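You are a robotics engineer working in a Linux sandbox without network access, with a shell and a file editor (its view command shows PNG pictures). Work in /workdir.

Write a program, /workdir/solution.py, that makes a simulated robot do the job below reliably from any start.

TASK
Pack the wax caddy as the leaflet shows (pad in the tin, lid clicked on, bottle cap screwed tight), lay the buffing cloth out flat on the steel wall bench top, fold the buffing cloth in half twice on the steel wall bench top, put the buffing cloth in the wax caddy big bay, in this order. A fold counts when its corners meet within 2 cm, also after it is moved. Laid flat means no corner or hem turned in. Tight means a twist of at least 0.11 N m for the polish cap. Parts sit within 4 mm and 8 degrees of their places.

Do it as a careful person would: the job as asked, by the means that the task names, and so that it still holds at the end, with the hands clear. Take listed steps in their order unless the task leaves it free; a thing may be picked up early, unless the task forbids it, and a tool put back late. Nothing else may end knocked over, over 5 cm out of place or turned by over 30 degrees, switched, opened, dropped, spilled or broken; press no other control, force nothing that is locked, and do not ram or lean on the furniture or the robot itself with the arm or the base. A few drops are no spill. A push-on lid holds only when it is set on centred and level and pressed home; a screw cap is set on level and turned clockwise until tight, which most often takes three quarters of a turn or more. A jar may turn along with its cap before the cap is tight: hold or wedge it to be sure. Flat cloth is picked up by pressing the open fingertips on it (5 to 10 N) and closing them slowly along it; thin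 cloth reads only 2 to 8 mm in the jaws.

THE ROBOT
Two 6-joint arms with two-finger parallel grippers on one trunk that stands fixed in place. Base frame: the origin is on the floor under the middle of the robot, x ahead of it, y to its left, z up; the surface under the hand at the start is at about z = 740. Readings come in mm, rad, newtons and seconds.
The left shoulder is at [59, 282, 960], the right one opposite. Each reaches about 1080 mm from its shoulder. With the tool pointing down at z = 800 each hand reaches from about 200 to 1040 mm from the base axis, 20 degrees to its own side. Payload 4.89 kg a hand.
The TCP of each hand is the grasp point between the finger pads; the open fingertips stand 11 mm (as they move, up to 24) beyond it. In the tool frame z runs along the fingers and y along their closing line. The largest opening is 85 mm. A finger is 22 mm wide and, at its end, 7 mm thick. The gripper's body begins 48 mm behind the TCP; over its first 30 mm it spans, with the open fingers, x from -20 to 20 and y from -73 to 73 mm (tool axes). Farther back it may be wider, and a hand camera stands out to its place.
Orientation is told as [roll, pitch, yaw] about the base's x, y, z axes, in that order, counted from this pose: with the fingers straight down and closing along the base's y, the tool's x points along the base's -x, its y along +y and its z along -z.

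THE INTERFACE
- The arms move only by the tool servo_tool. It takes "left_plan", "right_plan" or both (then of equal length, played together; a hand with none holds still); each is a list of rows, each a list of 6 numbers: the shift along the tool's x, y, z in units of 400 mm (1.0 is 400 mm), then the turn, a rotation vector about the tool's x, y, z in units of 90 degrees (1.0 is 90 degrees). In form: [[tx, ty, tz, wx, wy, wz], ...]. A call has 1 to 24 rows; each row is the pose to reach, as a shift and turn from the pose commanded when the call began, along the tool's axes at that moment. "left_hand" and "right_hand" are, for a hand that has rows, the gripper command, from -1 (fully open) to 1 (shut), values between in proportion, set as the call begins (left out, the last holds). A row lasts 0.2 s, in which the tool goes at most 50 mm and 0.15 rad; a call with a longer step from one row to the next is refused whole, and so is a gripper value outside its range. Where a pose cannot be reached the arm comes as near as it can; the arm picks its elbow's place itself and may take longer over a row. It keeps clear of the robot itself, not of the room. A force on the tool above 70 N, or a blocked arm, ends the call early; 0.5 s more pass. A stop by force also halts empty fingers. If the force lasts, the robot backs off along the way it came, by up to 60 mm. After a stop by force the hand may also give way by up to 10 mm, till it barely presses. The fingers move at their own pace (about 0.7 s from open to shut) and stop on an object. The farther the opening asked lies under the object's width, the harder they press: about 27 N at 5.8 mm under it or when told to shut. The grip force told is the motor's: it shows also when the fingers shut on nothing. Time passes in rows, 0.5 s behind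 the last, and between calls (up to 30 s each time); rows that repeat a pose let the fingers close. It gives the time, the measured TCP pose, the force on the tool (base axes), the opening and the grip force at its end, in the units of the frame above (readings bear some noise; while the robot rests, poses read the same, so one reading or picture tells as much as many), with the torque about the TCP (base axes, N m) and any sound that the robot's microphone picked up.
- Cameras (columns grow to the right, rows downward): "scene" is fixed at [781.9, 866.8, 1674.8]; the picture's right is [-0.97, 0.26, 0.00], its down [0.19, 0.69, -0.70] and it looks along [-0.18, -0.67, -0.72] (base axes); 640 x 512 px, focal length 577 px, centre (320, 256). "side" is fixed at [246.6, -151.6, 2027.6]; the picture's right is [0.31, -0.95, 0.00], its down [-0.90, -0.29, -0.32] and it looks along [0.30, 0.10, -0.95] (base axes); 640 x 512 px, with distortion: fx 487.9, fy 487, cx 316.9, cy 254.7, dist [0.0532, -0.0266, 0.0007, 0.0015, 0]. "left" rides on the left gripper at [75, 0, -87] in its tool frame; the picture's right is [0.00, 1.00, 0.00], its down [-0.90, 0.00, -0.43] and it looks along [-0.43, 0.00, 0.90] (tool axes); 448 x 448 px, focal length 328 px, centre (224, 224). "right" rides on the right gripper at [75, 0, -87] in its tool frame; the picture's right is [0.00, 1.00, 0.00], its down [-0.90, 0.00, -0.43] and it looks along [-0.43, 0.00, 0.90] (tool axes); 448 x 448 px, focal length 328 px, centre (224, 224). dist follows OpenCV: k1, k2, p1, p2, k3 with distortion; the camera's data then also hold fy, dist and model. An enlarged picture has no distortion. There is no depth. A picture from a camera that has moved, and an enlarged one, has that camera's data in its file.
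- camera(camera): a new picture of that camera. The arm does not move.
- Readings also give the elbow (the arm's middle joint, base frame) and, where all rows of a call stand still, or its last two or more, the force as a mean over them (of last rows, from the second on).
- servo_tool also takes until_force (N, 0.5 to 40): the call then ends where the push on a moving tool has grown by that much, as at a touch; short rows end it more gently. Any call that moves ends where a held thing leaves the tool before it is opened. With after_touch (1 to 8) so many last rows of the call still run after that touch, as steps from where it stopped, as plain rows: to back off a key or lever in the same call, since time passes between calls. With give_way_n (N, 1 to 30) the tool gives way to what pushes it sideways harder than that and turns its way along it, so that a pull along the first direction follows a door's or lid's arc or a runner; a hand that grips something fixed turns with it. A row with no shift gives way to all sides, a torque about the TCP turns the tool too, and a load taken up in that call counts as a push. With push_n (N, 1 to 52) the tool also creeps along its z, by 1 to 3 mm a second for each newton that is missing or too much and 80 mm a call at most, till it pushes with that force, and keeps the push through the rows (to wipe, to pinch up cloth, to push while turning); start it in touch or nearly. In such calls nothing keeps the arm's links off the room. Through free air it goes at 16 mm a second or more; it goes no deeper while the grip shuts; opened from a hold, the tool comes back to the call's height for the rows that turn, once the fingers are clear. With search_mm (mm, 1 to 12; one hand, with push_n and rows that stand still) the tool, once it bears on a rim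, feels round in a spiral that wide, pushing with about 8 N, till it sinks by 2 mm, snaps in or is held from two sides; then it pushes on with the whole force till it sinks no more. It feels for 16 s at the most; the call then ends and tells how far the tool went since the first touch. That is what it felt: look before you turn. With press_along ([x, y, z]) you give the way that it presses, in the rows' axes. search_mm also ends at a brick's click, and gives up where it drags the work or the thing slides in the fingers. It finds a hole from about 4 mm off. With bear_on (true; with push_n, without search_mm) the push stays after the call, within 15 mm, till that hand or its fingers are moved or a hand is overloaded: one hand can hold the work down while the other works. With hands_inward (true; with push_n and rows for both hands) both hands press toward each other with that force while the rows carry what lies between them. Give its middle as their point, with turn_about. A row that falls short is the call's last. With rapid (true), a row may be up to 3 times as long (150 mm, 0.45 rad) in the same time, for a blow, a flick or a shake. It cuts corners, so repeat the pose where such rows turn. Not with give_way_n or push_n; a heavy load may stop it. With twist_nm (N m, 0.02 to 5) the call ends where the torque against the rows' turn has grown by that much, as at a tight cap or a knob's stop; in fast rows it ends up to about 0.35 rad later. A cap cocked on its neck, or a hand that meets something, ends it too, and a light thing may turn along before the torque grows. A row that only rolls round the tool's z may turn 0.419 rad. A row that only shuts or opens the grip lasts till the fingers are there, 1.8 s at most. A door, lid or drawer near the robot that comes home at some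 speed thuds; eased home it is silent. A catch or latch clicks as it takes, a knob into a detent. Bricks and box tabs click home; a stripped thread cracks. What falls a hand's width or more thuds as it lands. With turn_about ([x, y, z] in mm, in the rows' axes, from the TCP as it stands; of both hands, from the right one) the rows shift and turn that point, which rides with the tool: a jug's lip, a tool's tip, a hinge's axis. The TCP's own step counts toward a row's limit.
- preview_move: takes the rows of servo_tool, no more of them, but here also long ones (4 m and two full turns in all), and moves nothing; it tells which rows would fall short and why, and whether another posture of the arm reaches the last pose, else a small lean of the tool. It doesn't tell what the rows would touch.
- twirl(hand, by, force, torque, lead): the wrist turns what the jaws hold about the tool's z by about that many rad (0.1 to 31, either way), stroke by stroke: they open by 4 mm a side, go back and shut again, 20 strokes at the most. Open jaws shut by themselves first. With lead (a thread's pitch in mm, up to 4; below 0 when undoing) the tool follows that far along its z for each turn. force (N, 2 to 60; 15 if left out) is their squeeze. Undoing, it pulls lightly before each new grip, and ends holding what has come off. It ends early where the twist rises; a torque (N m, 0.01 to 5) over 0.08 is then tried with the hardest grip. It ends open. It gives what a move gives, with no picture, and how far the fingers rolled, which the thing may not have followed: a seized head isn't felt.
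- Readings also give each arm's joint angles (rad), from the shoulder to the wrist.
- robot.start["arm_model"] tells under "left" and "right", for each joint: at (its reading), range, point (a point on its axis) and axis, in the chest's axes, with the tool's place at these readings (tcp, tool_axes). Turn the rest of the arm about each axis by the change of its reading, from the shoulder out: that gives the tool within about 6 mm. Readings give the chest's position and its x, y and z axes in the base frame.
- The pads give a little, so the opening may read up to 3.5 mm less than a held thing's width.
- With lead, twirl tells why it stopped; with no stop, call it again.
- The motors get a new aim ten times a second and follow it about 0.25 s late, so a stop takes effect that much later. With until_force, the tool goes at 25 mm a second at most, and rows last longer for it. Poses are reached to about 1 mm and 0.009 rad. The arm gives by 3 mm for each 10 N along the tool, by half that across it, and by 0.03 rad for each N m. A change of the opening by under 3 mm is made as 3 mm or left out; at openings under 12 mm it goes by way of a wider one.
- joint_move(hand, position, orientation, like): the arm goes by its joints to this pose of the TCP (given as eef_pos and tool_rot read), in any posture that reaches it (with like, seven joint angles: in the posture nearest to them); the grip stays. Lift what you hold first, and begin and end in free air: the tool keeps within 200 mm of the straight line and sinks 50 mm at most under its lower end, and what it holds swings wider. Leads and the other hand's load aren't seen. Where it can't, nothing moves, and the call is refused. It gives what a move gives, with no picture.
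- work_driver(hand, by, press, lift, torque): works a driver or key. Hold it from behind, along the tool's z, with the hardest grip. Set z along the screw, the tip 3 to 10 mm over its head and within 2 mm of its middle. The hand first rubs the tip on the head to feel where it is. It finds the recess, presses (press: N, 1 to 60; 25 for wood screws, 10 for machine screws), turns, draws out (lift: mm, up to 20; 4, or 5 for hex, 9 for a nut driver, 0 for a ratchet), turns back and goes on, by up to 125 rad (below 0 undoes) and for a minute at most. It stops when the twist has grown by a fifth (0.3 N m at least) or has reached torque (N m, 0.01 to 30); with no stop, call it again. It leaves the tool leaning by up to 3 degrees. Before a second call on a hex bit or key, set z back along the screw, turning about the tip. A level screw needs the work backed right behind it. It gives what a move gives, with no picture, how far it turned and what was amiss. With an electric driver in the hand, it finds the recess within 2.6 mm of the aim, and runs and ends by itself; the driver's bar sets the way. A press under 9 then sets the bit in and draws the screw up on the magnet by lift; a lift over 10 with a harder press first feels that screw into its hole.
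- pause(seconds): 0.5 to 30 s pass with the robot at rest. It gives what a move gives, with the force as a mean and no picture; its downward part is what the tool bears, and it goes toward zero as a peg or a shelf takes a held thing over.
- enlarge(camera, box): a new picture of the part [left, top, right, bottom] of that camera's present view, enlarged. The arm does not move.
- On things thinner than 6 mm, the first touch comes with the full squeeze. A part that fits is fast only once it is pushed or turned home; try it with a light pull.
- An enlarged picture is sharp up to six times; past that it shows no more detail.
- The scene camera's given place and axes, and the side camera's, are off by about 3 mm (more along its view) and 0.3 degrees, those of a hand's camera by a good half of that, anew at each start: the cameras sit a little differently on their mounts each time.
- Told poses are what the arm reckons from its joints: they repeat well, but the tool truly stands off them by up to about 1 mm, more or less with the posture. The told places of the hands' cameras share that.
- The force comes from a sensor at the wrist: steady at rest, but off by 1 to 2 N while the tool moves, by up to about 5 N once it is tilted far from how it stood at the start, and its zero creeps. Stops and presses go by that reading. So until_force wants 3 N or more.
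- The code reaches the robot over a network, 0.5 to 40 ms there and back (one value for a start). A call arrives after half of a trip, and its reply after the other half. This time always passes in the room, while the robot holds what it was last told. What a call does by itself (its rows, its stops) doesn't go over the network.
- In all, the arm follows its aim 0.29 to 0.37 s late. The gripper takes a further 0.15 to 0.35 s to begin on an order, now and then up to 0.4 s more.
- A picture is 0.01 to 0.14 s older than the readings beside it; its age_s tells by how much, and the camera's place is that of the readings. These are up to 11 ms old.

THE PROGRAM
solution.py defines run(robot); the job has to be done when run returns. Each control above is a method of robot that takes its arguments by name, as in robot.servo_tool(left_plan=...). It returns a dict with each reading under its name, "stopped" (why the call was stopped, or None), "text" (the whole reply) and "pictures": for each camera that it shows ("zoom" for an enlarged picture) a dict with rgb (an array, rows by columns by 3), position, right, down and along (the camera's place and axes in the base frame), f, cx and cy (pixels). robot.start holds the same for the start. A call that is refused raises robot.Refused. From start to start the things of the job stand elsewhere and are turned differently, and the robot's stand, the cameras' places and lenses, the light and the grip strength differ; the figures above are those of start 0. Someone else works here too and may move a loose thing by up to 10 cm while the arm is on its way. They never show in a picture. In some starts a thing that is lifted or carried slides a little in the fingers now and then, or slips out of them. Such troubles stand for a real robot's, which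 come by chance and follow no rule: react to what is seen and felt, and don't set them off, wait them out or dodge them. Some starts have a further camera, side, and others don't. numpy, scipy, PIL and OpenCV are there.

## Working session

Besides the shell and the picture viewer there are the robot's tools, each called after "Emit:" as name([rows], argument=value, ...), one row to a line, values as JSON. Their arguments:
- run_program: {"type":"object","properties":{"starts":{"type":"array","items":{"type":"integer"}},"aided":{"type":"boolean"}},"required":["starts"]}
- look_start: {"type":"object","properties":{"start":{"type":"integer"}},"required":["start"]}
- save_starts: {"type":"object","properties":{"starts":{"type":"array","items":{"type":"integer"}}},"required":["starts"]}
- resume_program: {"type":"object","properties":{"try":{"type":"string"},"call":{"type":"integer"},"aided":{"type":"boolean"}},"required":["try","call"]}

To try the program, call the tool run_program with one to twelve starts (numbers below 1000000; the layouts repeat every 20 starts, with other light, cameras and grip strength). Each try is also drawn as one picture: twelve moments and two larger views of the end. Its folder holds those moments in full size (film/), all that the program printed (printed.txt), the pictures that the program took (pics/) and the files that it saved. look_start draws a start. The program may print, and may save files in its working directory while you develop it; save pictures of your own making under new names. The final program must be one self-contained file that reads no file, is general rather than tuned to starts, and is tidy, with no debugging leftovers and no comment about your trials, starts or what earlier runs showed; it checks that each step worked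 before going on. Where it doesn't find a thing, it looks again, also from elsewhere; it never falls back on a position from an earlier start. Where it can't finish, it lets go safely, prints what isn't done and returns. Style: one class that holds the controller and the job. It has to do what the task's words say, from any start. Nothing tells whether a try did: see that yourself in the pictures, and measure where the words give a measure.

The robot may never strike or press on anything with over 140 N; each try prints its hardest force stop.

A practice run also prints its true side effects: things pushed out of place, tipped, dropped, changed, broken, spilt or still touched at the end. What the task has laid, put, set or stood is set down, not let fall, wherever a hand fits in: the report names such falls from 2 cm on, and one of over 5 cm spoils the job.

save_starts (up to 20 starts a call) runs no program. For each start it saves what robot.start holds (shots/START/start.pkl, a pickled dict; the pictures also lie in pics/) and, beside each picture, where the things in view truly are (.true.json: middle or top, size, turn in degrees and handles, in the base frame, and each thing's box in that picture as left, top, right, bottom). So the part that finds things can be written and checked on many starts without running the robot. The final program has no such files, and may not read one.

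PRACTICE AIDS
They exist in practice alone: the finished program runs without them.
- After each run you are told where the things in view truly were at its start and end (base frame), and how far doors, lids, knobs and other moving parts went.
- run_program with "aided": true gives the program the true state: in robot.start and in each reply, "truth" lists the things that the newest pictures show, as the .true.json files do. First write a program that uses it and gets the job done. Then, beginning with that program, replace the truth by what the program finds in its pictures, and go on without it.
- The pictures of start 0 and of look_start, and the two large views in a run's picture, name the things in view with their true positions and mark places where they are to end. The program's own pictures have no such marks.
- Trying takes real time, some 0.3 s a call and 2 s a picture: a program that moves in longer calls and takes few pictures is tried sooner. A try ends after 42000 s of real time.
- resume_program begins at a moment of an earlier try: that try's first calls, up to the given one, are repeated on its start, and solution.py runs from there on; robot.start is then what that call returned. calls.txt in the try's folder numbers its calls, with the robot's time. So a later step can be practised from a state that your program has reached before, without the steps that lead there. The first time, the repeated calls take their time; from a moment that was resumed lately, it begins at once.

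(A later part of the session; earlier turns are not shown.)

```bash
cd /workdir; cat src/20_camera.py src/30_scene.py; cat src/dev.py
```

```text
    # ------------------------------------------------------------------- cameras

    def picture(self, hand, around=None, half=None):
        """A hand camera's whole view, the open fingers blanked; or half (mm) each side of a point, enlarged."""
        if around is None:
            pic = self.note(self.robot.camera(camera=hand))["pictures"][hand]
            image = pic["rgb"].astype(np.float32)
            image[262:, :125] = image[262:, 325:] = image[425:] = np.nan
            return {**pic, "image": image}
        pose = self.pose(hand)
        axes = self.axes(pose)
        lens = {"position": pose[:3] + axes @ LENS, "right": axes[:, 1], "down": axes @ [-0.902, 0, -0.431],
                "along": axes @ [-0.431, 0, 0.902], "f": 328, "cx": 224, "cy": 224}
        size = np.clip(half * 328 / ((np.asarray(around) - lens["position"]) @ lens["along"]), 38, 223)
        middle = np.clip(self.project(lens, around), size, 448 - size)
        box = [int(round(edge)) for edge in (*(middle - size), *(middle + size))]
        pic = self.note(self.robot.enlarge(camera=hand, box=box))["pictures"]["zoom"]
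        return {**pic, "image": pic["rgb"].astype(np.float32)}

    def eye(self, xy, height, offset=(0, 0), yaw=0.0):
        """The pose in which the camera, so high over the bench and so far aside, sees xy clear of the fingers."""
        pose = np.array([0, 0, 0, -np.arctan2(offset[1], height), 0.235 + np.arctan2(offset[0], height), yaw])
        pose[:3] = [*(xy + self.turned(offset, yaw)), TABLE + height] - self.axes(pose) @ LENS
        return pose

    def overhead(self, xy, z, yaw):
        """The upright pose in which the camera stands over a point of the level z."""
        return self.at(xy + self.turned([LENS[0] - 10, 0], yaw), z + 190 + LENS[2], yaw)

    @staticmethod
    def project(pic, points):
        """Pixel coordinates (column, row) of points of the base frame."""
        ray = np.asarray(points, float) - pic["position"]
        depth = np.maximum(ray @ pic["along"], 1e-3)
        return np.stack([pic["cx"] + pic["f"] * (ray @ pic["right"]) / depth,
                         pic["cy"] + pic["f"] * (ray @ pic["down"]) / depth], -1) - 0.5

    @staticmethod
    def grid(low, high, pitch):
        return np.moveaxis(np.mgrid[low[0]:high[0]:pitch, low[1]:high[1]:pitch], 0, -1)

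    def sample(self, pic, points, z):
        """The colours at these points of the level z; NaN where the picture does not show them."""
        pixels = self.project(pic, np.concatenate([points, np.full((*points.shape[:-1], 1), z)], -1))
        return cv2.remap(pic["image"], pixels.astype(np.float32), None, cv2.INTER_LINEAR, borderValue=[np.nan] * 3)

    @staticmethod
    def tint(colours, name):
        """How clearly colours are of this kind: 0.5 is the border, 0 and 1 are sure."""
        red, green, blue = np.moveaxis(colours, -1, 0)
        top = np.maximum(np.maximum(red, green), blue) + 10
        excess = {
            "yellow": lambda: np.minimum(np.minimum(red, green) - blue - 0.18 * top, green - 0.7 * red) / top,
            "orange": lambda: np.minimum(red - blue - 0.45 * top, 0.75 * red - green) / top,
            "green": lambda: (green - np.maximum(red, blue)) / top - 0.08,
            "blue": lambda: np.minimum(blue - red - 0.2 * top, green - red) / top,
            "purple": lambda: (np.minimum(red, blue) - green) * 3 / (red + green + blue + 30) - 0.17,
            "bluish": lambda: (blue - red) / top + 0.02,
            "dark": lambda: np.minimum((150 - top) / 400, np.minimum(red - green, red - blue) / top + 0.15),
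            "white": lambda: np.minimum((top - 125) / 400, np.minimum(red, blue) / top - 0.54),
        }[name]()
        return np.clip(0.5 + 5 * excess, 0, 1)

    @staticmethod
    def mean_seen(layers, fewest=1):
        """The mean over the views that show a point; 0 where too few of them do."""
        seen = np.isfinite(layers).sum(0)
        return np.nansum(layers, 0) / np.maximum(seen, 1) * (seen >= fewest)

    @staticmethod
    def outline(mask):
        """The border of the largest patch of a mask, as array indices."""
        borders = cv2.findContours(mask.astype(np.uint8), cv2.RETR_EXTERNAL, cv2.CHAIN_APPROX_NONE)[0]
        return max(borders, key=cv2.contourArea)[:, 0, ::-1] if borders else np.zeros((0, 2), int)

    # ------------------------------------------------- finding the parts and the caddy

    @staticmethod
    def roundness(colours, radius):
        """For each point of a plan, how much of the circle round it (radius in cells) is an edge."""
        shade = cv2.GaussianBlur(np.log(colours + 25), (0, 0), 0.8)
        along_x, along_y = np.gradient(shade, axis=(0, 1))
        strength = (along_x ** 2 + along_y ** 2).sum(-1) + 0.004
        fields = [(along_x ** 2 - along_y ** 2).sum(-1) / strength, 2 * (along_x * along_y).sum(-1) / strength]
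        x, y = np.mgrid[-int(radius + 4):int(radius + 4) + 1, -int(radius + 4):int(radius + 4) + 1]
        ring = np.exp(-(np.hypot(x, y) - radius) ** 2 / 2)
        kernels = [ring * wave(2 * np.arctan2(y, x)) / ring.sum() for wave in (np.cos, np.sin)]
        return sum(cv2.filter2D(np.nan_to_num(field), -1, kernel) for field, kernel in zip(fields, kernels))

    def likeness(self, pic, name, points, z, pitch):
        """For each point, how well the circle of this thing, seen at height z, fits there."""
        radius, colour = CIRCLES[name][:2]
        colours = self.sample(pic, points, z)
        size = 2 * int(0.55 * radius / pitch) + 1
        inside = cv2.blur(np.nan_to_num(self.tint(colours, colour)), (size, size))
        hidden = cv2.blur(np.isnan(colours[..., 0]).astype(np.float32), (2 * size, 2 * size)) > 0.12
        return np.where(hidden, np.nan, self.roundness(colours, radius / pitch) * inside)

    def find_part(self, views, name, low, high):
        """Where several views agree that the part stands, or None."""
        points = self.grid(low, high, 1.8)
        z = TABLE + PARTS[name].height - CIRCLES[name][2]
        score = self.mean_seen([self.likeness(pic, name, points, z, 1.8) for pic in views], 2)
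        for other, xy in self.loose.items():
            if other != name:
                score[np.linalg.norm(points - xy, axis=-1) < PARTS[other].width / 2 + 12] = 0
        back = self.turned(self.unit(self.leaflet[1] - self.leaflet[0]), -QUARTER)
        score[((points - self.leaflet[0]) @ back > 0) & (points[..., 1] < self.leaflet[1, 1] + 20)] = 0
        self.last = score, points  # dev
        return points.reshape(-1, 2)[score.argmax()] if score.max() > (0.28 if name == "bottle" else 0.4) else None

    def find_caddy(self, views):
        points = self.grid((300, -750), (1050, 50), 2.0)
        blue = self.mean_seen([self.tint(self.sample(pic, points, 770), "blue") for pic in views])
        border = points[tuple(self.outline(cv2.blur(blue, (3, 3)) > 0.6).T)]
        if len(border) < 300:
            return False
        middle, sides, angle = cv2.minAreaRect(border.astype(np.float32))
        self.last = sides  # dev
        angle = self.wrap(np.radians(angle) + QUARTER * (sides[0] < sides[1]), np.pi)
        if np.abs(np.sort(sides) - (222, 300)).max() > 14:
            return False
        self.caddy = {name: middle + self.turned(place, angle) for name, place in CADDY.items()}
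        return True

    def find_leaflet(self, views):
        """The lower edge of the leaflet: a line 420 mm long on the bench, brighter behind than before."""
        best = 0.3
        for angle in np.radians(np.arange(-16, 17, 2)):
            points = self.turned(self.grid((-230, -600), (230, 600), 3.0), angle) + (800, 0)
            steps = []
            for pic in views:
                colours = self.sample(pic, points, TABLE + 1)
                behind, before = np.roll(colours, -2, 0), np.roll(colours, 2, 0)
                rise = np.log((behind[..., 0] + 25) / (before[..., 0] + 25))
                steps.append(np.tanh(8 * rise) * self.tint(behind, "white"))
            score = cv2.blur(self.mean_seen(steps, 2), (140, 2))[4:-4, 70:-70]
            if score.max() > best:
                best, middle = score.max(), points[4:-4, 70:-70].reshape(-1, 2)[score.argmax()]
                self.leaflet = middle + self.turned([[0, -210], [0, 210]], angle)
        self.last = best  # dev
        return best > 0.3

    def find_heap(self, views):
        points = self.grid((200, -600), (1050, 700), 2.0)
        purple = self.mean_seen([self.tint(self.sample(pic, points, TABLE + 10), "purple") for pic in views])
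        border = points[tuple(self.outline(purple > 0.4).T)]
        if len(border) > 100:
            self.cloth = border
        return len(border) > 100

    def fit_circle(self, pic, name, xy, z):
        """The middle and radius of the thing's circle near xy in a close picture, or None."""
        radius = CIRCLES[name][0]
        points = self.grid(xy - radius - 22, xy + radius + 22, 0.7)
        score = np.nan_to_num(self.likeness(pic, name, points, z, 0.7))
        score[np.linalg.norm(points - xy, axis=-1) > 16] = 0
        self.last = score.max()  # dev
        if score.max() < 0.15:
            return None
        circle = np.array([*points.reshape(-1, 2)[score.argmax()], radius])
        rays = np.stack([wave(np.linspace(0, 2 * np.pi, 120, endpoint=False)) for wave in (np.cos, np.sin)], -1)
        for band in (1.8, 1.0):
            radii = circle[2] + np.arange(-band - 0.6, band + 0.6, 0.1)
            shade = np.log(self.sample(pic, circle[:2] + rays[:, None] * radii[:, None], z) + 25)
            slope = np.linalg.norm(ndimage.gaussian_filter(shade, (0.7, 1.5, 0), (0, 1, 0)), axis=-1)[:, 6:-6]
            seen = np.isfinite(slope).all(1)
            edge = circle[:2] + rays[seen] * radii[6:-6][slope[seen].argmax(1), None]
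            circle = least_squares(lambda c: np.linalg.norm(edge - c[:2], axis=1) - c[2], circle,
                                   loss="cauchy", f_scale=0.2).x
        return circle

    def centre(self, hand, name, xy, top):
        """Measures where a round thing under the hand's camera is; None if it is not there."""
        self.note(self.robot.pause(seconds=0.5))
        z = top - CIRCLES[name][2]
        circle = self.fit_circle(self.picture(hand, [*xy, z], 52), name, xy, z)
        self.log("centre", name, xy, circle, round(float(self.last), 2), self.true_at(name))  # dev
        if circle is None:
            return None
        return circle[:2] - self.turned(self.lens_error[hand], self.pose(hand)[5])

    def calibrate(self):
        """Finds how the right camera sits: its error changes sign when the hand turns half round."""
        seen = []
        for yaw in (QUARTER, -QUARTER):
            self.travel("right", self.overhead(self.caddy["middle well"], 760, yaw))
            seen.append(self.centre("right", "middle well", self.caddy["middle well"], 760))
        if any(xy is None for xy in seen) or np.linalg.norm(seen[0] - seen[1]) > 12:
            return False
        self.lens_error["right"] += self.turned((seen[0] - seen[1]) / 2, -QUARTER)
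        self.shift_caddy((seen[0] + seen[1]) / 2 - self.caddy["middle well"])
        return True

    def shift_caddy(self, shift):
        self.caddy = {name: xy + shift for name, xy in self.caddy.items()}

    def survey(self, names):
        """Looks over the whole bench with both hand cameras for the fixed things and these parts."""
        for height in (520, 470, 580):
            self.fly({hand: self.detour(hand, self.at(PARKED[hand], 1100, 0.0), 900) for hand in HANDS},
                     dict.fromkeys(HANDS, 85))
            views = []
            for x, y in ((420, 480), (680, 480), (680, 320), (420, 320), (420, 140), (680, 140)):
                self.fly({"left": [self.eye((x, y), height, (-40, 0))],
                          "right": [self.eye((x, y - 530), height, (-40, 0))]})
                views += [self.picture(hand) for hand in HANDS]
            if self.find_caddy(views) and self.find_leaflet(views) and self.find_heap(views):
                break
        else:
            raise Unfinished("the caddy, the leaflet or the cloth was not found")
        for name in names:
            self.update_part(views, name, (230, -560), (920, 640))
        self.log("survey", self.caddy["bay"], self.leaflet.ravel(), self.loose)  # dev

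    def update_part(self, views, name, low, high):
        xy = self.find_part(views, name, low, high)
        self.loose.pop(name, None)
        if xy is not None:
            self.loose[name] = xy

    def look_again(self, hand, name):
        """Looks from three sides for a part that is not where it was thought to be."""
        self.say("look again " + name, [hand])  # dev
        xy = self.loose[name]
        views = []
        for offset in ((-170, 0), (-70, -110), (-70, 110)):
            self.travel(hand, self.eye(xy, 440, offset), 85)
            views.append(self.picture(hand))
        self.update_part(views, name, xy - 200, xy + 200)
        self.log("found", self.loose.get(name), self.T.get(TRUE[name]))  # dev


import time, json
TRUE={'tin':'paste wax tin','pad':'applicator pad','lid':'wax tin lid','bottle':'polish bottle','cap':'polish cap','brush':'detail brush'}
class Dev(WaxKitJob):
    def __init__(s, robot):
        super().__init__(robot); s.T0=time.time(); s.f=open('log.txt','a'); s.T={}; s.n=0; s.tag='x'; s.note(robot.start)
        if 'left_eef_pos' not in s.state: s.note(robot.pause(seconds=.5))
    def note(s,r):
        for t in r.get('truth') or []: s.T[t['name']]=t
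        return super().note(r)
    def log(s,*a):
        np.set_printoptions(precision=1,suppress=True,linewidth=250)
        print('[%4.0f %5.1f]'%(time.time()-s.T0,s.state['t']),*a,file=s.f,flush=True)
    def truth(s,name):
        for t in s.state.get('truth') or []:
            if t['name']==TRUE.get(name,name): return t
    def say(s,tag,hands=HANDS):
        st=s.state
        s.log(tag,*[f"| {h[0]} {st[h+'_eef_pos']} F{st[h+'_contact_force']} o{st[h+'_opening']} g{st[h+'_grip_force']}" for h in hands],(st['stopped'] or '')[:70],[l for l in st['text'].split('\n') if 'heard' in l] or '')
    def picture(s,hand,around=None,half=None):
        import inspect
        pic=super().picture(hand,around,half); s.n+=1
        fr=inspect.stack()[1]; 
        for fr in inspect.stack()[1:]:
            if not fr.function.startswith('<'): break
        name='p%03d_%s_%s'%(s.n,fr.function,str(fr.frame.f_locals.get('name','')).replace(' ',''))
        d={k:(v.tolist() if isinstance(v,np.ndarray) else v) for k,v in pic.items() if k not in('rgb','image')}
        d.update(truth=s.state.get('truth'),cloth=s.truth('buffing cloth'),known=s.T,hand=hand,pose=s.pose(hand).tolist(),opening=s.opening(hand),t=s.state['t'],around=None if around is None else [float(v) for v in around])
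        cv2.imwrite(name+'.png',pic['rgb'][:,:,::-1]); json.dump(d,open(name+'.json','w')); return pic
    def true_at(s,name):
        t=s.truth(name.replace('filled ','')); return t and (t['centre'],t['tilt'])
    def in_hand(s,hand,name): return ''
    def own(s):
        c=s.T.get('buffing cloth'); return None if c is None else np.array(c['own_corners'])
    def viewed(s,corners):
        c=s.T.get('buffing cloth')
        if c is None: s.log('VIEW %.3f'%s.share(),sorted(round(float(k.doubt),1) for k in corners)[:5]); return
        O=s.own(); f=lambda k:(lambda d:'%.1f%s'%(k.doubt,'T%d'%d.argmin() if d.min()<9 else ''))(np.linalg.norm(O[:,:2]-k.xy,axis=1))
        s.log('VIEW p%d %.3f'%(s.n-4,s.share()),c['lies_open'],c['top_z'],' '.join(f(k) for k in sorted(corners,key=lambda k:k.doubt)[:5]),O.astype(int).tolist())
    def gauged(s,middles,sizes):
        O=s.own()
        if O is None: s.log('GAUGE',np.mean(sizes,0)); return
        s.log('GAUGE p%d'%(s.n-1),'size',np.mean(sizes,0),'spread %.0f'%np.linalg.norm(O-O[:,None],axis=2).max(),O.astype(int).tolist(),'mid',np.mean(middles,0).round(1).tolist(),'diff',np.mean(middles[0]-middles[1],0))
    ROUNDS=14; REFOLDS=2
    def peek(s,name):
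        s.picture('left',s.pose('left')[:3]+[0,14,-20],48); s.say(name); O=s.own()
        if O is not None and s.truth('buffing cloth'): s.log('  ',name,O.astype(int).tolist(),s.T['buffing cloth']['top_z'])
    def sweep(s):
        s.survey([]); by=s.caddy['bay'][1]+335
        for i,n in enumerate(['bottle','brush','tin','lid','pad','cap']):
            if n in s.packed or TRUE[n] not in s.T: continue
            t=s.T[TRUE[n]]; p=t['centre']; d=t['size'][0]; z=max(747,740+t['size'][2]-25)+s.tip(d); h='left' if p[1]>60 else 'right'
            if p[1]<by-215 and p[0]>s.caddy['bay'][0]-110: continue
            s.park(OTHER[h]); s.travel(h,s.at(p,880,0),d+22); s.move(h,s.at(p,z,0)); s.stand({h:0})
            q=[420+30*i,by+700] if h=='left' else [330,by-680]
            s.fly({h:[s.at(p,900,0),s.at(q,900,0)]}); s.stand({h:85})
        s.loose={}; s.log('swept')
```

```bash
cd /workdir; cat exps/head.py; echo ------; cat exps/body_f1.py; echo ------; cat exps/body_trace.py; echo -----; cat exps/full.py; cat variants.txt; cat mk.sh; ls exps
```

```text
def variant():
    L=open('/workdir/variants.txt').read().strip().split('\n'); open('/workdir/variants.txt','w').write('\n'.join(L[1:])+'\n'); return eval('dict(%s)'%L[0]),L[0]
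def run(robot):
    s=Dev(robot); V,txt=variant(); s.log('VAR',txt); g=V.get
    def peek(name,p,half=170):
        c=dict(position=np.array(CAM['position']),right=np.array(CAM['right']),down=np.array(CAM['down']),along=np.array(CAM['along']),f=CAM['f'],cx=CAM['cx'],cy=CAM['cy'])
        m=s.project(c,p); r=half*c['f']/np.linalg.norm(c['position']-p)
        pic=s.note(robot.enlarge(camera='scene',box=[int(v) for v in (*(m-r),*(m+r))]))['pictures']['zoom']; s.n+=1; cv2.imwrite('p%03d_%s.png'%(s.n,name),pic['rgb'][:,:,::-1]); report(name)
    def report(name):
        O=s.own(); s.log('  ',name,'spread %.0f'%np.linalg.norm(O-O[:,None],axis=2).max(),O.astype(int).tolist(),s.T['buffing cloth']['top_z'])
    def top(name,hand,xy):
        s.fly({hand:[s.raised(hand,900),s.eye(xy,330,(-120,0))]},{hand:85}); s.picture(hand,[*xy,742],125); report(name)
    CAM=s.note(robot.camera(camera='scene'))['pictures']['scene']
    STATE={60:((690,-378),[[835,-223],[850,196]],[[562.0, 90.0], [413.5, 11.9], [561.9, -59.5], [712.5, 14.0]]),
           57:((588,-379),[[742,-184],[786,234]],[[501.5, 89.5], [353.5, 14.8], [502.6, -57.0], [653.7, 13.0]]),
           9:((641,-430),[[786,-260],[786,160]],[[481,50.],[330,-24],[481,-99],[632,-24]])}
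    import os; bay,s.leaflet,mids=(np.array(v,float) for v in STATE[int(os.getcwd().split('start')[-1].split('_')[0])]); s.caddy={'bay':bay}
    s.work=np.array([min(760, s.leaflet[:, 0].min() - 45) - 195, max(bay[1] + 380, 10)])
    def jaw(name,half=60,dz=-30): s.picture('left',s.pose('left')[:3]+[0,14,dz],half); s.say(name); report(name)
    both=lambda v:dict.fromkeys(HANDS,v)
------
    from scipy.spatial.transform import Slerp
    s.work=np.array([s.leaflet[:,0].min()-248,10.])
    def fr(tip,lean,tilt,stalk):
        """hand leaning toward bearing lean by tilt; stalk = yaw before tilting"""
        return np.array(tip,float),Rotation.from_rotvec([-tilt*np.sin(lean),tilt*np.cos(lean),0])*Rotation.from_euler('z',stalk)
    def now(h):
        p=s.pose(h); R=Rotation.from_euler('xyz',p[3:]); return p[:3]-R.apply([0,0,s.tip(0)]),R
    def glide(ways,step=20,turn=.12,**k):
        last={h:now(h) for h in ways}; tr={h:[] for h in ways}
        for i in range(len(next(iter(ways.values())))):
            n=int(np.ceil(max(max(np.linalg.norm(w[i][0]-last[h][0])/step,(w[i][1]*last[h][1].inv()).magnitude()/turn) for h,w in ways.items())+1e-6))
            for h,w in ways.items():
                sl=Slerp([0,1],Rotation.concatenate([last[h][1],w[i][1]]))
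                for t in np.arange(1,n+1)/n:
                    R=sl(t); e=R.as_euler('xyz'); y0=tr[h][-1][5] if tr[h] else s.pose(h)[5]; e[2]=y0+s.wrap(e[2]-y0)
                    tr[h].append(np.array([*(last[h][0]+t*(w[i][0]-last[h][0])+R.apply([0,0,s.tip(0)])),*e]))
                last[h]=w[i]
        s.play(tr,**k)
        for h,w in ways.items():
            p,R=now(h); e=np.linalg.norm(p-w[-1][0]); a=(R*w[-1][1].inv()).magnitude()
            if e>3 or a>.05 or s.state['stopped']: s.log('  SHORT',h,round(e),round(a,2),s.state[h+'_joint angles'],s.state['stopped'])
    def see(name,h='left',half=70):
        p=s.pose(h); s.picture(h,p[:3]+s.axes(p)@[0,0,25],half); s.say(name); report(name)
    d=np.radians; f=np.array([0,-1.]); L1=g('l1',.87); hang=130.5; last=s.work+56*f; sk=g('sk',8)
    a,b=s.pose('left'),s.pose('right'); W=np.linalg.norm((a-b)[:2])+1; turn=s.wrap(s.bearing((a-b)[:2])-QUARTER); yaws=(QUARTER,QUARTER)
    at=lambda back,z,lean=0:(last-back*f,TABLE+z,-QUARTER,yaws,f,lean)
    B=hang+g('B',150)
    s.abreast([((a+b)[:2]/2,TABLE+hang+25,turn,yaws),at(B,hang+25),at(B-25,hang-sk),at(hang+60,hang-sk-8,.2*L1),at(hang-20,.45*hang,.7*L1),at(25,25,L1),at(0,14,L1)],W,step=25)
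    s.stand({'left':24}); p=s.pose('left'); off=np.array([0,-22*np.sin(L1),22*np.cos(L1),0,0,0]); s.move('left',p+off,p+off+[0,0,90,0,0,0],step=20)
    tip=now('right')[0]; o=np.array([tip[0]-12,tip[1]-18,TABLE]); s.log('origin',o)
    s.fly({'left':[s.at(o[:2]+[200,200],950,0),s.eye(o[:2]+[130,100],380,(0,90))]},{'left':60}); s.picture('left',o+[130,80,0],190); report('fold1')
------
    O=s.own(); near=np.argsort(O[:,0])[:2]; far=np.argsort(O[:,0])[2:]; vC=O[near,1].mean()-o[1]; uC=O[near,0].mean()-o[0]; s.log('uC,vC',uC,vC)
    tau=g('tau',.87); RH=now('right')[1]; dep=g('dep',20)
    def spat(u,v,op,z=7.4): return fr(o+[u,v,z]+op/2*np.array([np.cos(tau),0,np.sin(tau)]),np.pi,tau,-QUARTER)
    def rep(n): s.picture('left',s.pose('left')[:3],60) if False else see(n)
    v0=g('v0',52); hz=g('hz',42); op=g('op',12); O0=g('O0',44)
    s.fly({'left':[s.at(o[:2]+[-20,150],900,-QUARTER)]},{'left':O0})
    glide({'right':[(o+[12+g('su',8),18+g('sv',8),hz],RH)],'left':[spat(-40,v0+40,O0,z=70)]},step=20,turn=.14)
    glide({'left':[spat(-20,v0,O0)]},step=20); see('before')
    glide({'left':[spat(dep,v0,O0)]},step=10); see('under')
    glide({'left':[spat(dep,v0+12,op,9)],'right':[(o+[18,24,hz-8],RH)]},step=6,grips={'left':op}); see('narrow')
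    ve=vC-g('ve',20)
    glide({'left':[spat(dep,v0+42,op),spat(dep+uC,ve,op)],'right':[(o+[16,21,26],RH),(o+[15,19,22],RH)]},step=10); see('corner')
    s.stand({'left':0}); see('caught')
    O=s.own(); pl,Rl=now('left'); ax=Rl.apply([0,0,-1.]); lu=float(np.clip(((pl-O[near].mean(0))@ax),5,35)); lv=O[near,1].mean()-pl[1]; s.log('lu,lv',lu,lv)
    F=O[far].mean(0)-o; Lf=g('lf',.7); yl=pl[1]-o[1]
    def hem(x,z,lean,tw,dy=0,dz=0):
        return fr(o+[x-lu*np.sin(lean),yl+dy,z-lu*np.cos(lean)],0,lean,-QUARTER),fr(o+[x+12*np.cos(tw),18+dy,z+dz-12*abs(np.sin(tw))],-QUARTER,.87,tw)
    def go(*Q,**k): glide({'left':[q[0] for q in Q],'right':[q[1] for q in Q]},**k)
    D=g('D',60); go(hem(-D,g('zd',35),-.5,d(-15)),turn=.14); see('dragged'); F=s.own()[far].mean(0)-o
    mid=F[0]-g('mid',146); dy=F[1]-lv-yl
    go(hem(mid-90,100,-.35,d(-50)),hem(mid,g('top',155),0,d(-90),dy/2),turn=.14); see('over')
    go(hem(mid+70,g('z1',128),.3,d(-115),dy),turn=.14); see('fore',half=110)
    go(hem(mid+108,g('z2',78),.5,d(-135),dy),turn=.14); see('coming',half=110)
    F=s.own()[far].mean(0)-o; dy=F[1]-lv-yl
    go(hem(F[0]-g('short',9),13+lu*np.cos(Lf),Lf,d(-160),dy,-6),turn=.14,step=15); see('laid')
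    s.stand({'left':14,'right':16}); ways={}
    for h in HANDS:
        p,R=now(h); q=p+(np.array([lu+8,0,6]) if h=='left' else np.array([0,-24,6])); ways[h]=[(q,R),(q+[0,0,70],R)]
    glide(ways,step=10); s.park('right'); top('FOLD2','left',o[:2]+[220-D,75])
-----
def run(robot):
    import traceback
    s=Dev(robot)
    try:
        try: s.pack_caddy(); s.log('PACKED')
        except Exception as e:
            s.log('FAILED PACK',repr(e),traceback.format_exc()[-600:]); s.stand({h:85 for h in HANDS}); s.follow({h:[s.raised(h,900)] for h in HANDS}); s.sweep()
        s.stow_cloth(s.fold_cloth()); s.log('DONE')
    except Exception as e: s.log('FAILED',repr(e),traceback.format_exc()[-600:])
    for h in HANDS: s.park(h)

#!/bin/bash
cd /workdir
if [ -n "$1" ]; then cat src/[0-8]*.py src/dev.py $1 > solution.py; else cat src/[0-9]*.py | grep -v '# dev$' > solution.py; fi
python3 -m py_compile solution.py && date
base.py
base2.py
body_base.py
body_base2.py
body_f.py
body_f1.py
body_flap.py
body_heel.py
body_hook.py
body_trace.py
body_z2.py
f.py
flap.py
fold2_carry.py
fold2_regrip.py
full.py
head.py
head2.py
heel.py
hook.py
pack_aided.py
square.py
tamp.py
trace.py
v2.py
z2.py
zlay.py
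```

```bash
cd /workdir; cat src/40_pack.py
```

```text
    # ------------------------------------------------------------ handling parts

    def obstacles(self, skip=None):
        """Upright cylinders (x, y, radius, top) round what stands on the bench."""
        found = [[*xy, PARTS[name].width / 2, TABLE + PARTS[name].height]
                 for name, xy in self.loose.items() if name != skip]
        found += [[*self.caddy[part.well], part.width / 2, part.seat + part.height]
                  for part in map(PARTS.get, self.packed)]
        found += [[*xy, 8, TABLE + 35] for xy in self.cloth[::8] if skip != "cloth"]
        found += [[*(self.caddy["bay"] + (x, y)), 8, 770]
                  for x in range(-105, 186, 29) for y in range(-105, 106, 21) if abs(x) > 104 or abs(y) > 104]
        back = self.turned(self.unit(self.leaflet[1] - self.leaflet[0]), -QUARTER)
        found += [[*(foot + back * depth), 8, TABLE + 20 + depth * 2.75]
                  for foot in np.linspace(*self.leaflet, 30) for depth in range(0, 100, 12)]
        return np.array(found)

    def gaps(self, pose, opening, obstacles, load=None):
        """The level and the upright gaps between the parts of an upright hand and the obstacles."""
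        hand = [[0, 0, 42, 48], [-80, 0, 28, 62], [42, 0, 22, 62], [0, 0, 65, 150]]
        for side in (-1, 1):
            hand += [[0, side * (opening / 2 + 2), 11, -24], [0, side * (opening / 2 + 13), 14, 12],
                     [0, side * (40 + opening / 6), 20, 35]]
        if load:
            hand.append([0, 0, PARTS[load].width / 2, -self.grip_height(load, 0)])
        hand = np.array(hand, float)
        apart = np.linalg.norm(pose[:2] + self.turned(hand[:, None, :2], pose[5]) - obstacles[:, :2], axis=2)
        return apart - hand[:, 2:3] - obstacles[:, 2], pose[2] + hand[:, 3:] - obstacles[:, 3]

    def free_pose(self, hand, pose_at, opening, skip, wish):
        """Of the poses that pose_at gives for each yaw, one that is clear, in reach and near the wished yaw."""
        obstacles = self.obstacles(skip)

        def merit(pose):
            return (min(25, np.maximum(*self.gaps(pose, opening, obstacles)).min()) - 3 * abs(pose[5] - wish)
                    - max(0, self.stretch(hand, pose) - REACH - 30)
                    - 100 * max(0, abs(pose[5] - self.heading(hand, pose)) - 2.6))
        return max((pose_at(yaw) for yaw in np.radians(np.arange(-135, 136, 15))), key=merit)

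    def holds(self, hand, name):
        return abs(self.opening(hand) - PARTS[name].width + 2) < 4.5

    def grip_height(self, name, foot):
        return foot + PARTS[name].bite + self.tip(PARTS[name].width)

    def pick(self, hand, name):
        """Takes a part from where it was last seen; False if it is not there or not held."""
        part = PARTS[name]
        top, opening = TABLE + part.height, part.width + 16
        wish = -QUARTER if hand == "right" else self.heading(hand, self.loose[name])
        view = self.free_pose(hand, lambda yaw: self.overhead(self.loose[name], top, yaw), opening, name, wish)
        self.travel(hand, view, opening)
        xy = self.centre(hand, name, self.loose[name], top)
        if xy is None:
            return False
        self.loose[name] = xy
        height = self.grip_height(name, TABLE)
        grasp = self.free_pose(hand, lambda yaw: self.at(xy, height, yaw), opening, name, view[5])
        self.move(hand, self.at(xy, view[2], grasp[5]), self.at(xy, top + 15 + self.tip(opening), grasp[5]), hold=1)
        z = top - CIRCLES[name][2]
        if self.fit_circle(self.picture(hand, [*xy, z], 52), name, xy, z) is None:
            return False
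        self.move(hand, grasp, step=5, until_force=5)
        if self.pose(hand)[2] > grasp[2] + 5:
            return False
        self.stand({hand: 0})
        self.say("gripped " + name + self.in_hand(hand, name), [hand])  # dev
        if self.holds(hand, name):
            self.move(hand, self.raised(hand, grasp[2] + 14), step=10)
        else:
            self.stand({hand: opening})
        return self.holds(hand, name)

    def carry(self, hand, name, goal):
        """Brings the held part to the goal, no higher than what is in the way asks; False if it is lost."""
        corners = [self.pose(hand), *self.detour(hand, goal, 0)]
        path = np.array([row for start, end in zip(corners, corners[1:])
                         for row in [start, *self.between({hand: start}, {hand: end}, 30, 0.3)[hand][:-1]]] + [goal])
        obstacles = self.obstacles(name)
        needed = []
        for pose in path:
            level, upright = self.gaps(self.at(pose, 0, pose[5]), PARTS[name].width, obstacles, name)
            needed.append(np.max(18 - upright[level < 18], initial=self.grip_height(name, TABLE + 14)))
        needed[-1] = max(needed[-1], goal[2])
        rows = np.arange(len(path))
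        path[:, 2] = (np.array(needed) - 20 * np.maximum(0, np.abs(rows - rows[:, None]) - 1)).max(1)
        reply = self.move(hand, *path, goal, step=40, turn=0.32, hold=1, rapid=True)
        self.say("carried %s top %d" % (name, path[:, 2].max()), [hand])  # dev
        self.loose[name] = self.pose(hand)[:2]
        return self.holds(hand, name) and not reply["stopped"]

    def lower(self, hand, pose):
        """Sinks gently toward the pose till the held part bears; tells how far above the pose that is."""
        self.move(hand, pose - [0, 0, 3, 0, 0, 0], step=2.5, until_force=4)
        self.say("lowered gap %.1f" % (self.pose(hand)[2] - pose[2]), [hand])  # dev
        return self.pose(hand)[2] - pose[2]

    def let_go(self, hand, name, margin=6):
        """Takes the load off the held part, opens a little and rises."""
        load = self.force(hand)[2]
        if load > 6:
            self.move(hand, self.pose(hand) + [0, 0, 0.3 * (load - 3), 0, 0, 0])
        self.stand({hand: PARTS[name].width + margin})
        self.move(hand, self.pose(hand) + [0, 0, PARTS[name].height - PARTS[name].bite + 12, 0, 0, 0], step=15)

    def free_spot(self, name):
        """A clear place on the bench that both hands reach."""
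        obstacles = self.obstacles(name)

        def merit(xy):
            gap = (np.linalg.norm(obstacles[:, :2] - xy, axis=1) - obstacles[:, 2]).min()
            return (min(gap, 115) - 0.05 * np.linalg.norm(xy - self.loose[name]) - max(0, 340 - xy[0])
                    - sum(max(0, self.stretch(hand, xy) - REACH + 110) for hand in HANDS))
        return max(self.caddy["bay"] + self.grid((-270, 215), (60, 520), 15).reshape(-1, 2), key=merit)

    def set_down(self, hand, name):
        """Stands the held part on a clear place of the bench."""
        spot = self.free_spot(name)
        rest = self.free_pose(hand, lambda yaw: self.at(spot, self.grip_height(name, TABLE), yaw),
                              PARTS[name].width + 10, name, self.pose(hand)[5])
        if self.carry(hand, name, rest + [0, 0, 16, 0, 0, 0]):
            self.lower(hand, rest)
            self.let_go(hand, name, 10)
        elif self.holds(hand, name):
            raise Unfinished(f"the hand was stopped while it carried the {name}")
        else:
            self.look_again(hand, name)

    def uncover(self, xy):
        """Draws the cloth a little away from a point."""
        middle = self.cloth.mean(0)
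        away = self.unit(middle - xy)
        yaw = self.wrap(self.bearing(away), np.pi)
        self.park("right")
        if self.pinch({"left": (middle + 15 * away, yaw)}):
            self.move("left", self.raised("left", 785), self.at(middle + 80 * away, 785, yaw), step=15)
            self.stand({"left": 45})
        self.move("left", self.raised("left", 880))

    def fetch(self, name):
        """Ends with the part in the right hand; the left one brings it nearer if need be."""
        pulls = 0
        for _ in range(10):
            if name not in self.loose:
                self.survey([name])
            xy = self.loose.get(name, self.cloth.mean(0) - 100)
            covered = np.linalg.norm(self.cloth - xy, axis=1).min() < PARTS[name].width / 2 + 2
            if pulls < 2 and (covered or name not in self.loose):
                self.log("uncover", name, xy)  # dev
                self.uncover(xy)
                self.loose.pop(name, None)
                pulls += 1
            if name not in self.loose:
                continue
            hand = "right" if self.stretch("right", xy) < REACH else "left"
            self.park(OTHER[hand])
            if not self.pick(hand, name):
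                self.look_again(hand, name)
            elif hand == "left":
                self.set_down(hand, name)
            else:
                return
        raise Unfinished(f"the {name} could not be found or picked up")

    # ------------------------------------------------------------------- packing

    def sag(self, name):
        """How far the held part has slid down in the fingers, felt on the floor of the bay."""
        floor = self.at(self.caddy["bay"], self.grip_height(name, 744), self.pose("right")[5])
        if not self.carry("right", name, floor + [0, 0, 18, 0, 0, 0]):
            return 0.0
        sag = self.lower("right", floor)
        self.move("right", self.pose("right") + [0, 0, 25, 0, 0, 0], step=15)
        return max(0.0, sag)

    def insert(self, name):
        """Puts the part that the right hand holds into its seat and keeps hold of it."""
        part = PARTS[name]
        below = {"pad": "tin", "lid": "filled tin", "cap": "bottle"}.get(name, part.well)
        depth = part.mouth - part.seat
        sag, seated = (self.sag(name), 3) if name in ("lid", "cap") else (0, max(9, depth - 3.5))
        for _ in range(2):
            if not (self.holds("right", name)
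                    and self.carry("right", name, self.overhead(self.caddy[part.well], part.mouth, -QUARTER))):
                return False
            xy = self.centre("right", below, self.caddy[part.well], part.mouth)
            if xy is None:
                return False
            self.shift_caddy(xy - self.caddy[part.well])
            seat = self.at(xy, self.grip_height(name, part.seat) + sag, part.yaw)
            view = self.pose("right")
            self.move("right", self.at(view, view[2], part.yaw), self.at(xy, view[2], part.yaw),
                      seat + [0, 0, depth + 14, 0, 0, 0], step=30, turn=0.3, hold=1, rapid=True)
            gap = self.lower("right", seat)
            if gap < seated or not self.holds("right", name):
                return self.holds("right", name)
            self.play({"right": [self.pose("right")] * 2}, push_n=10, search_mm=4)
            self.say("searched gap %.1f" % (self.pose("right")[2] - seat[2]), ["right"])  # dev
            if self.pose("right")[2] - seat[2] < np.clip(gap - depth + 5, 3, seated):
                return self.holds("right", name)
            if name == "cap":
                self.move("right", self.pose("right") + [0, 0, 1, 0, 0, 0.2])
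            self.move("right", self.raised("right", seat[2] + depth + 20), step=8)
        return False

    def sits(self, name):
        """Tells whether the part is seen in its place."""
        part = PARTS[name]
        top = part.seat + part.height
        self.fly({"right": [self.raised("right", 880), self.at(self.caddy[part.well] - (0, 65), 880, self.pose("right")[5]),
                            self.overhead(self.caddy[part.well], top, -QUARTER)]})
        xy = self.centre("right", name, self.caddy[part.well], top)
        return xy is not None and np.linalg.norm(xy - self.caddy[part.well]) < 7

    def pack(self, name):
        for _ in range(4):
            self.fetch(name)
            if not self.insert(name):
                if self.holds("right", name):
                    self.set_down("right", name)
                    self.survey([name])
                else:
                    self.look_again("right", name)
                continue
            if name == "cap":
                self.screw(self.pose("right")[5] - self.heading("right", self.pose("right")) + 2.6, 7)
            self.let_go("right", name)
            if self.sits(name):
                self.packed.append(name)
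                del self.loose[name]
                return
            self.look_again("right", name)
        raise Unfinished(f"the {name} would not go into its place")

    def touch_top(self, name, top, yaw):
        """Rests the shut fingertips of the right hand on the top of a packed part."""
        xy, view = self.caddy[PARTS[name].well], self.pose("right")
        self.fly({"right": [self.at(view, max(view[2], top + 45), yaw), self.at(xy, top + 45, yaw)]}, {"right": 0})
        self.move("right", self.at(xy, top + 33, yaw))
        self.move("right", self.at(xy, top + 20, yaw), step=2.5, until_force=4)

    def press_lid(self):
        """Presses the lid till it clicks; a lid that takes the hardest push and lies low is home too."""
        self.touch_top("lid", 800, PARTS["lid"].yaw)
        for push in (30, 48):
            clicked = "heard: snap" in self.stand({"right": 0}, rows=6, push_n=push)["text"]
            self.say("pressed lid", ["right"])  # dev
            if clicked:
                break
        low = self.pose("right")[2] < 824
        self.move("right", self.raised("right", 860), step=10)
        if not (clicked or low):
            raise Unfinished("the lid did not click on")

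    def screw(self, by, push):
        """Turns the pressing right hand clockwise, easing off what pushes it sideways; gives the twist."""
        ease = np.clip(0.15 * self.force("right")[:2], -1.5, 1.5)
        self.move("right", self.pose("right") + [*ease, 0, 0, 0, -by], push_n=push)
        self.log("screwed %.2f" % self.pose("right")[5], self.state["right_wrist_torque"][2], self.force("right"))  # dev
        return self.state["right_wrist_torque"][2]

    def tighten_cap(self):
        """Turns the started cap with the fingertips, whose push keeps the bottle from turning along."""
        for _ in range(3):
            self.touch_top("cap", 841, self.heading("right", self.caddy["middle well"]) + 2.7)
            self.stand({"right": 0}, rows=3, push_n=48)
            twists = [0.0]
            while len(twists) < 14 and sum(twists[-2:]) < 0.36:
                twists.append(self.screw(0.41, 48))
            self.move("right", self.raised("right", 890), step=10)
            if sum(twists[-2:]) >= 0.36:
                return
        raise Unfinished("the cap did not come tight")

    def pack_caddy(self):
        self.survey(PARTS)
        if not self.calibrate():
            self.survey([])
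            self.calibrate()
        for name in PARTS:
            self.pack(name)
            if name == "lid":
                self.press_lid()
            if name == "cap":
                self.tighten_cap()
```

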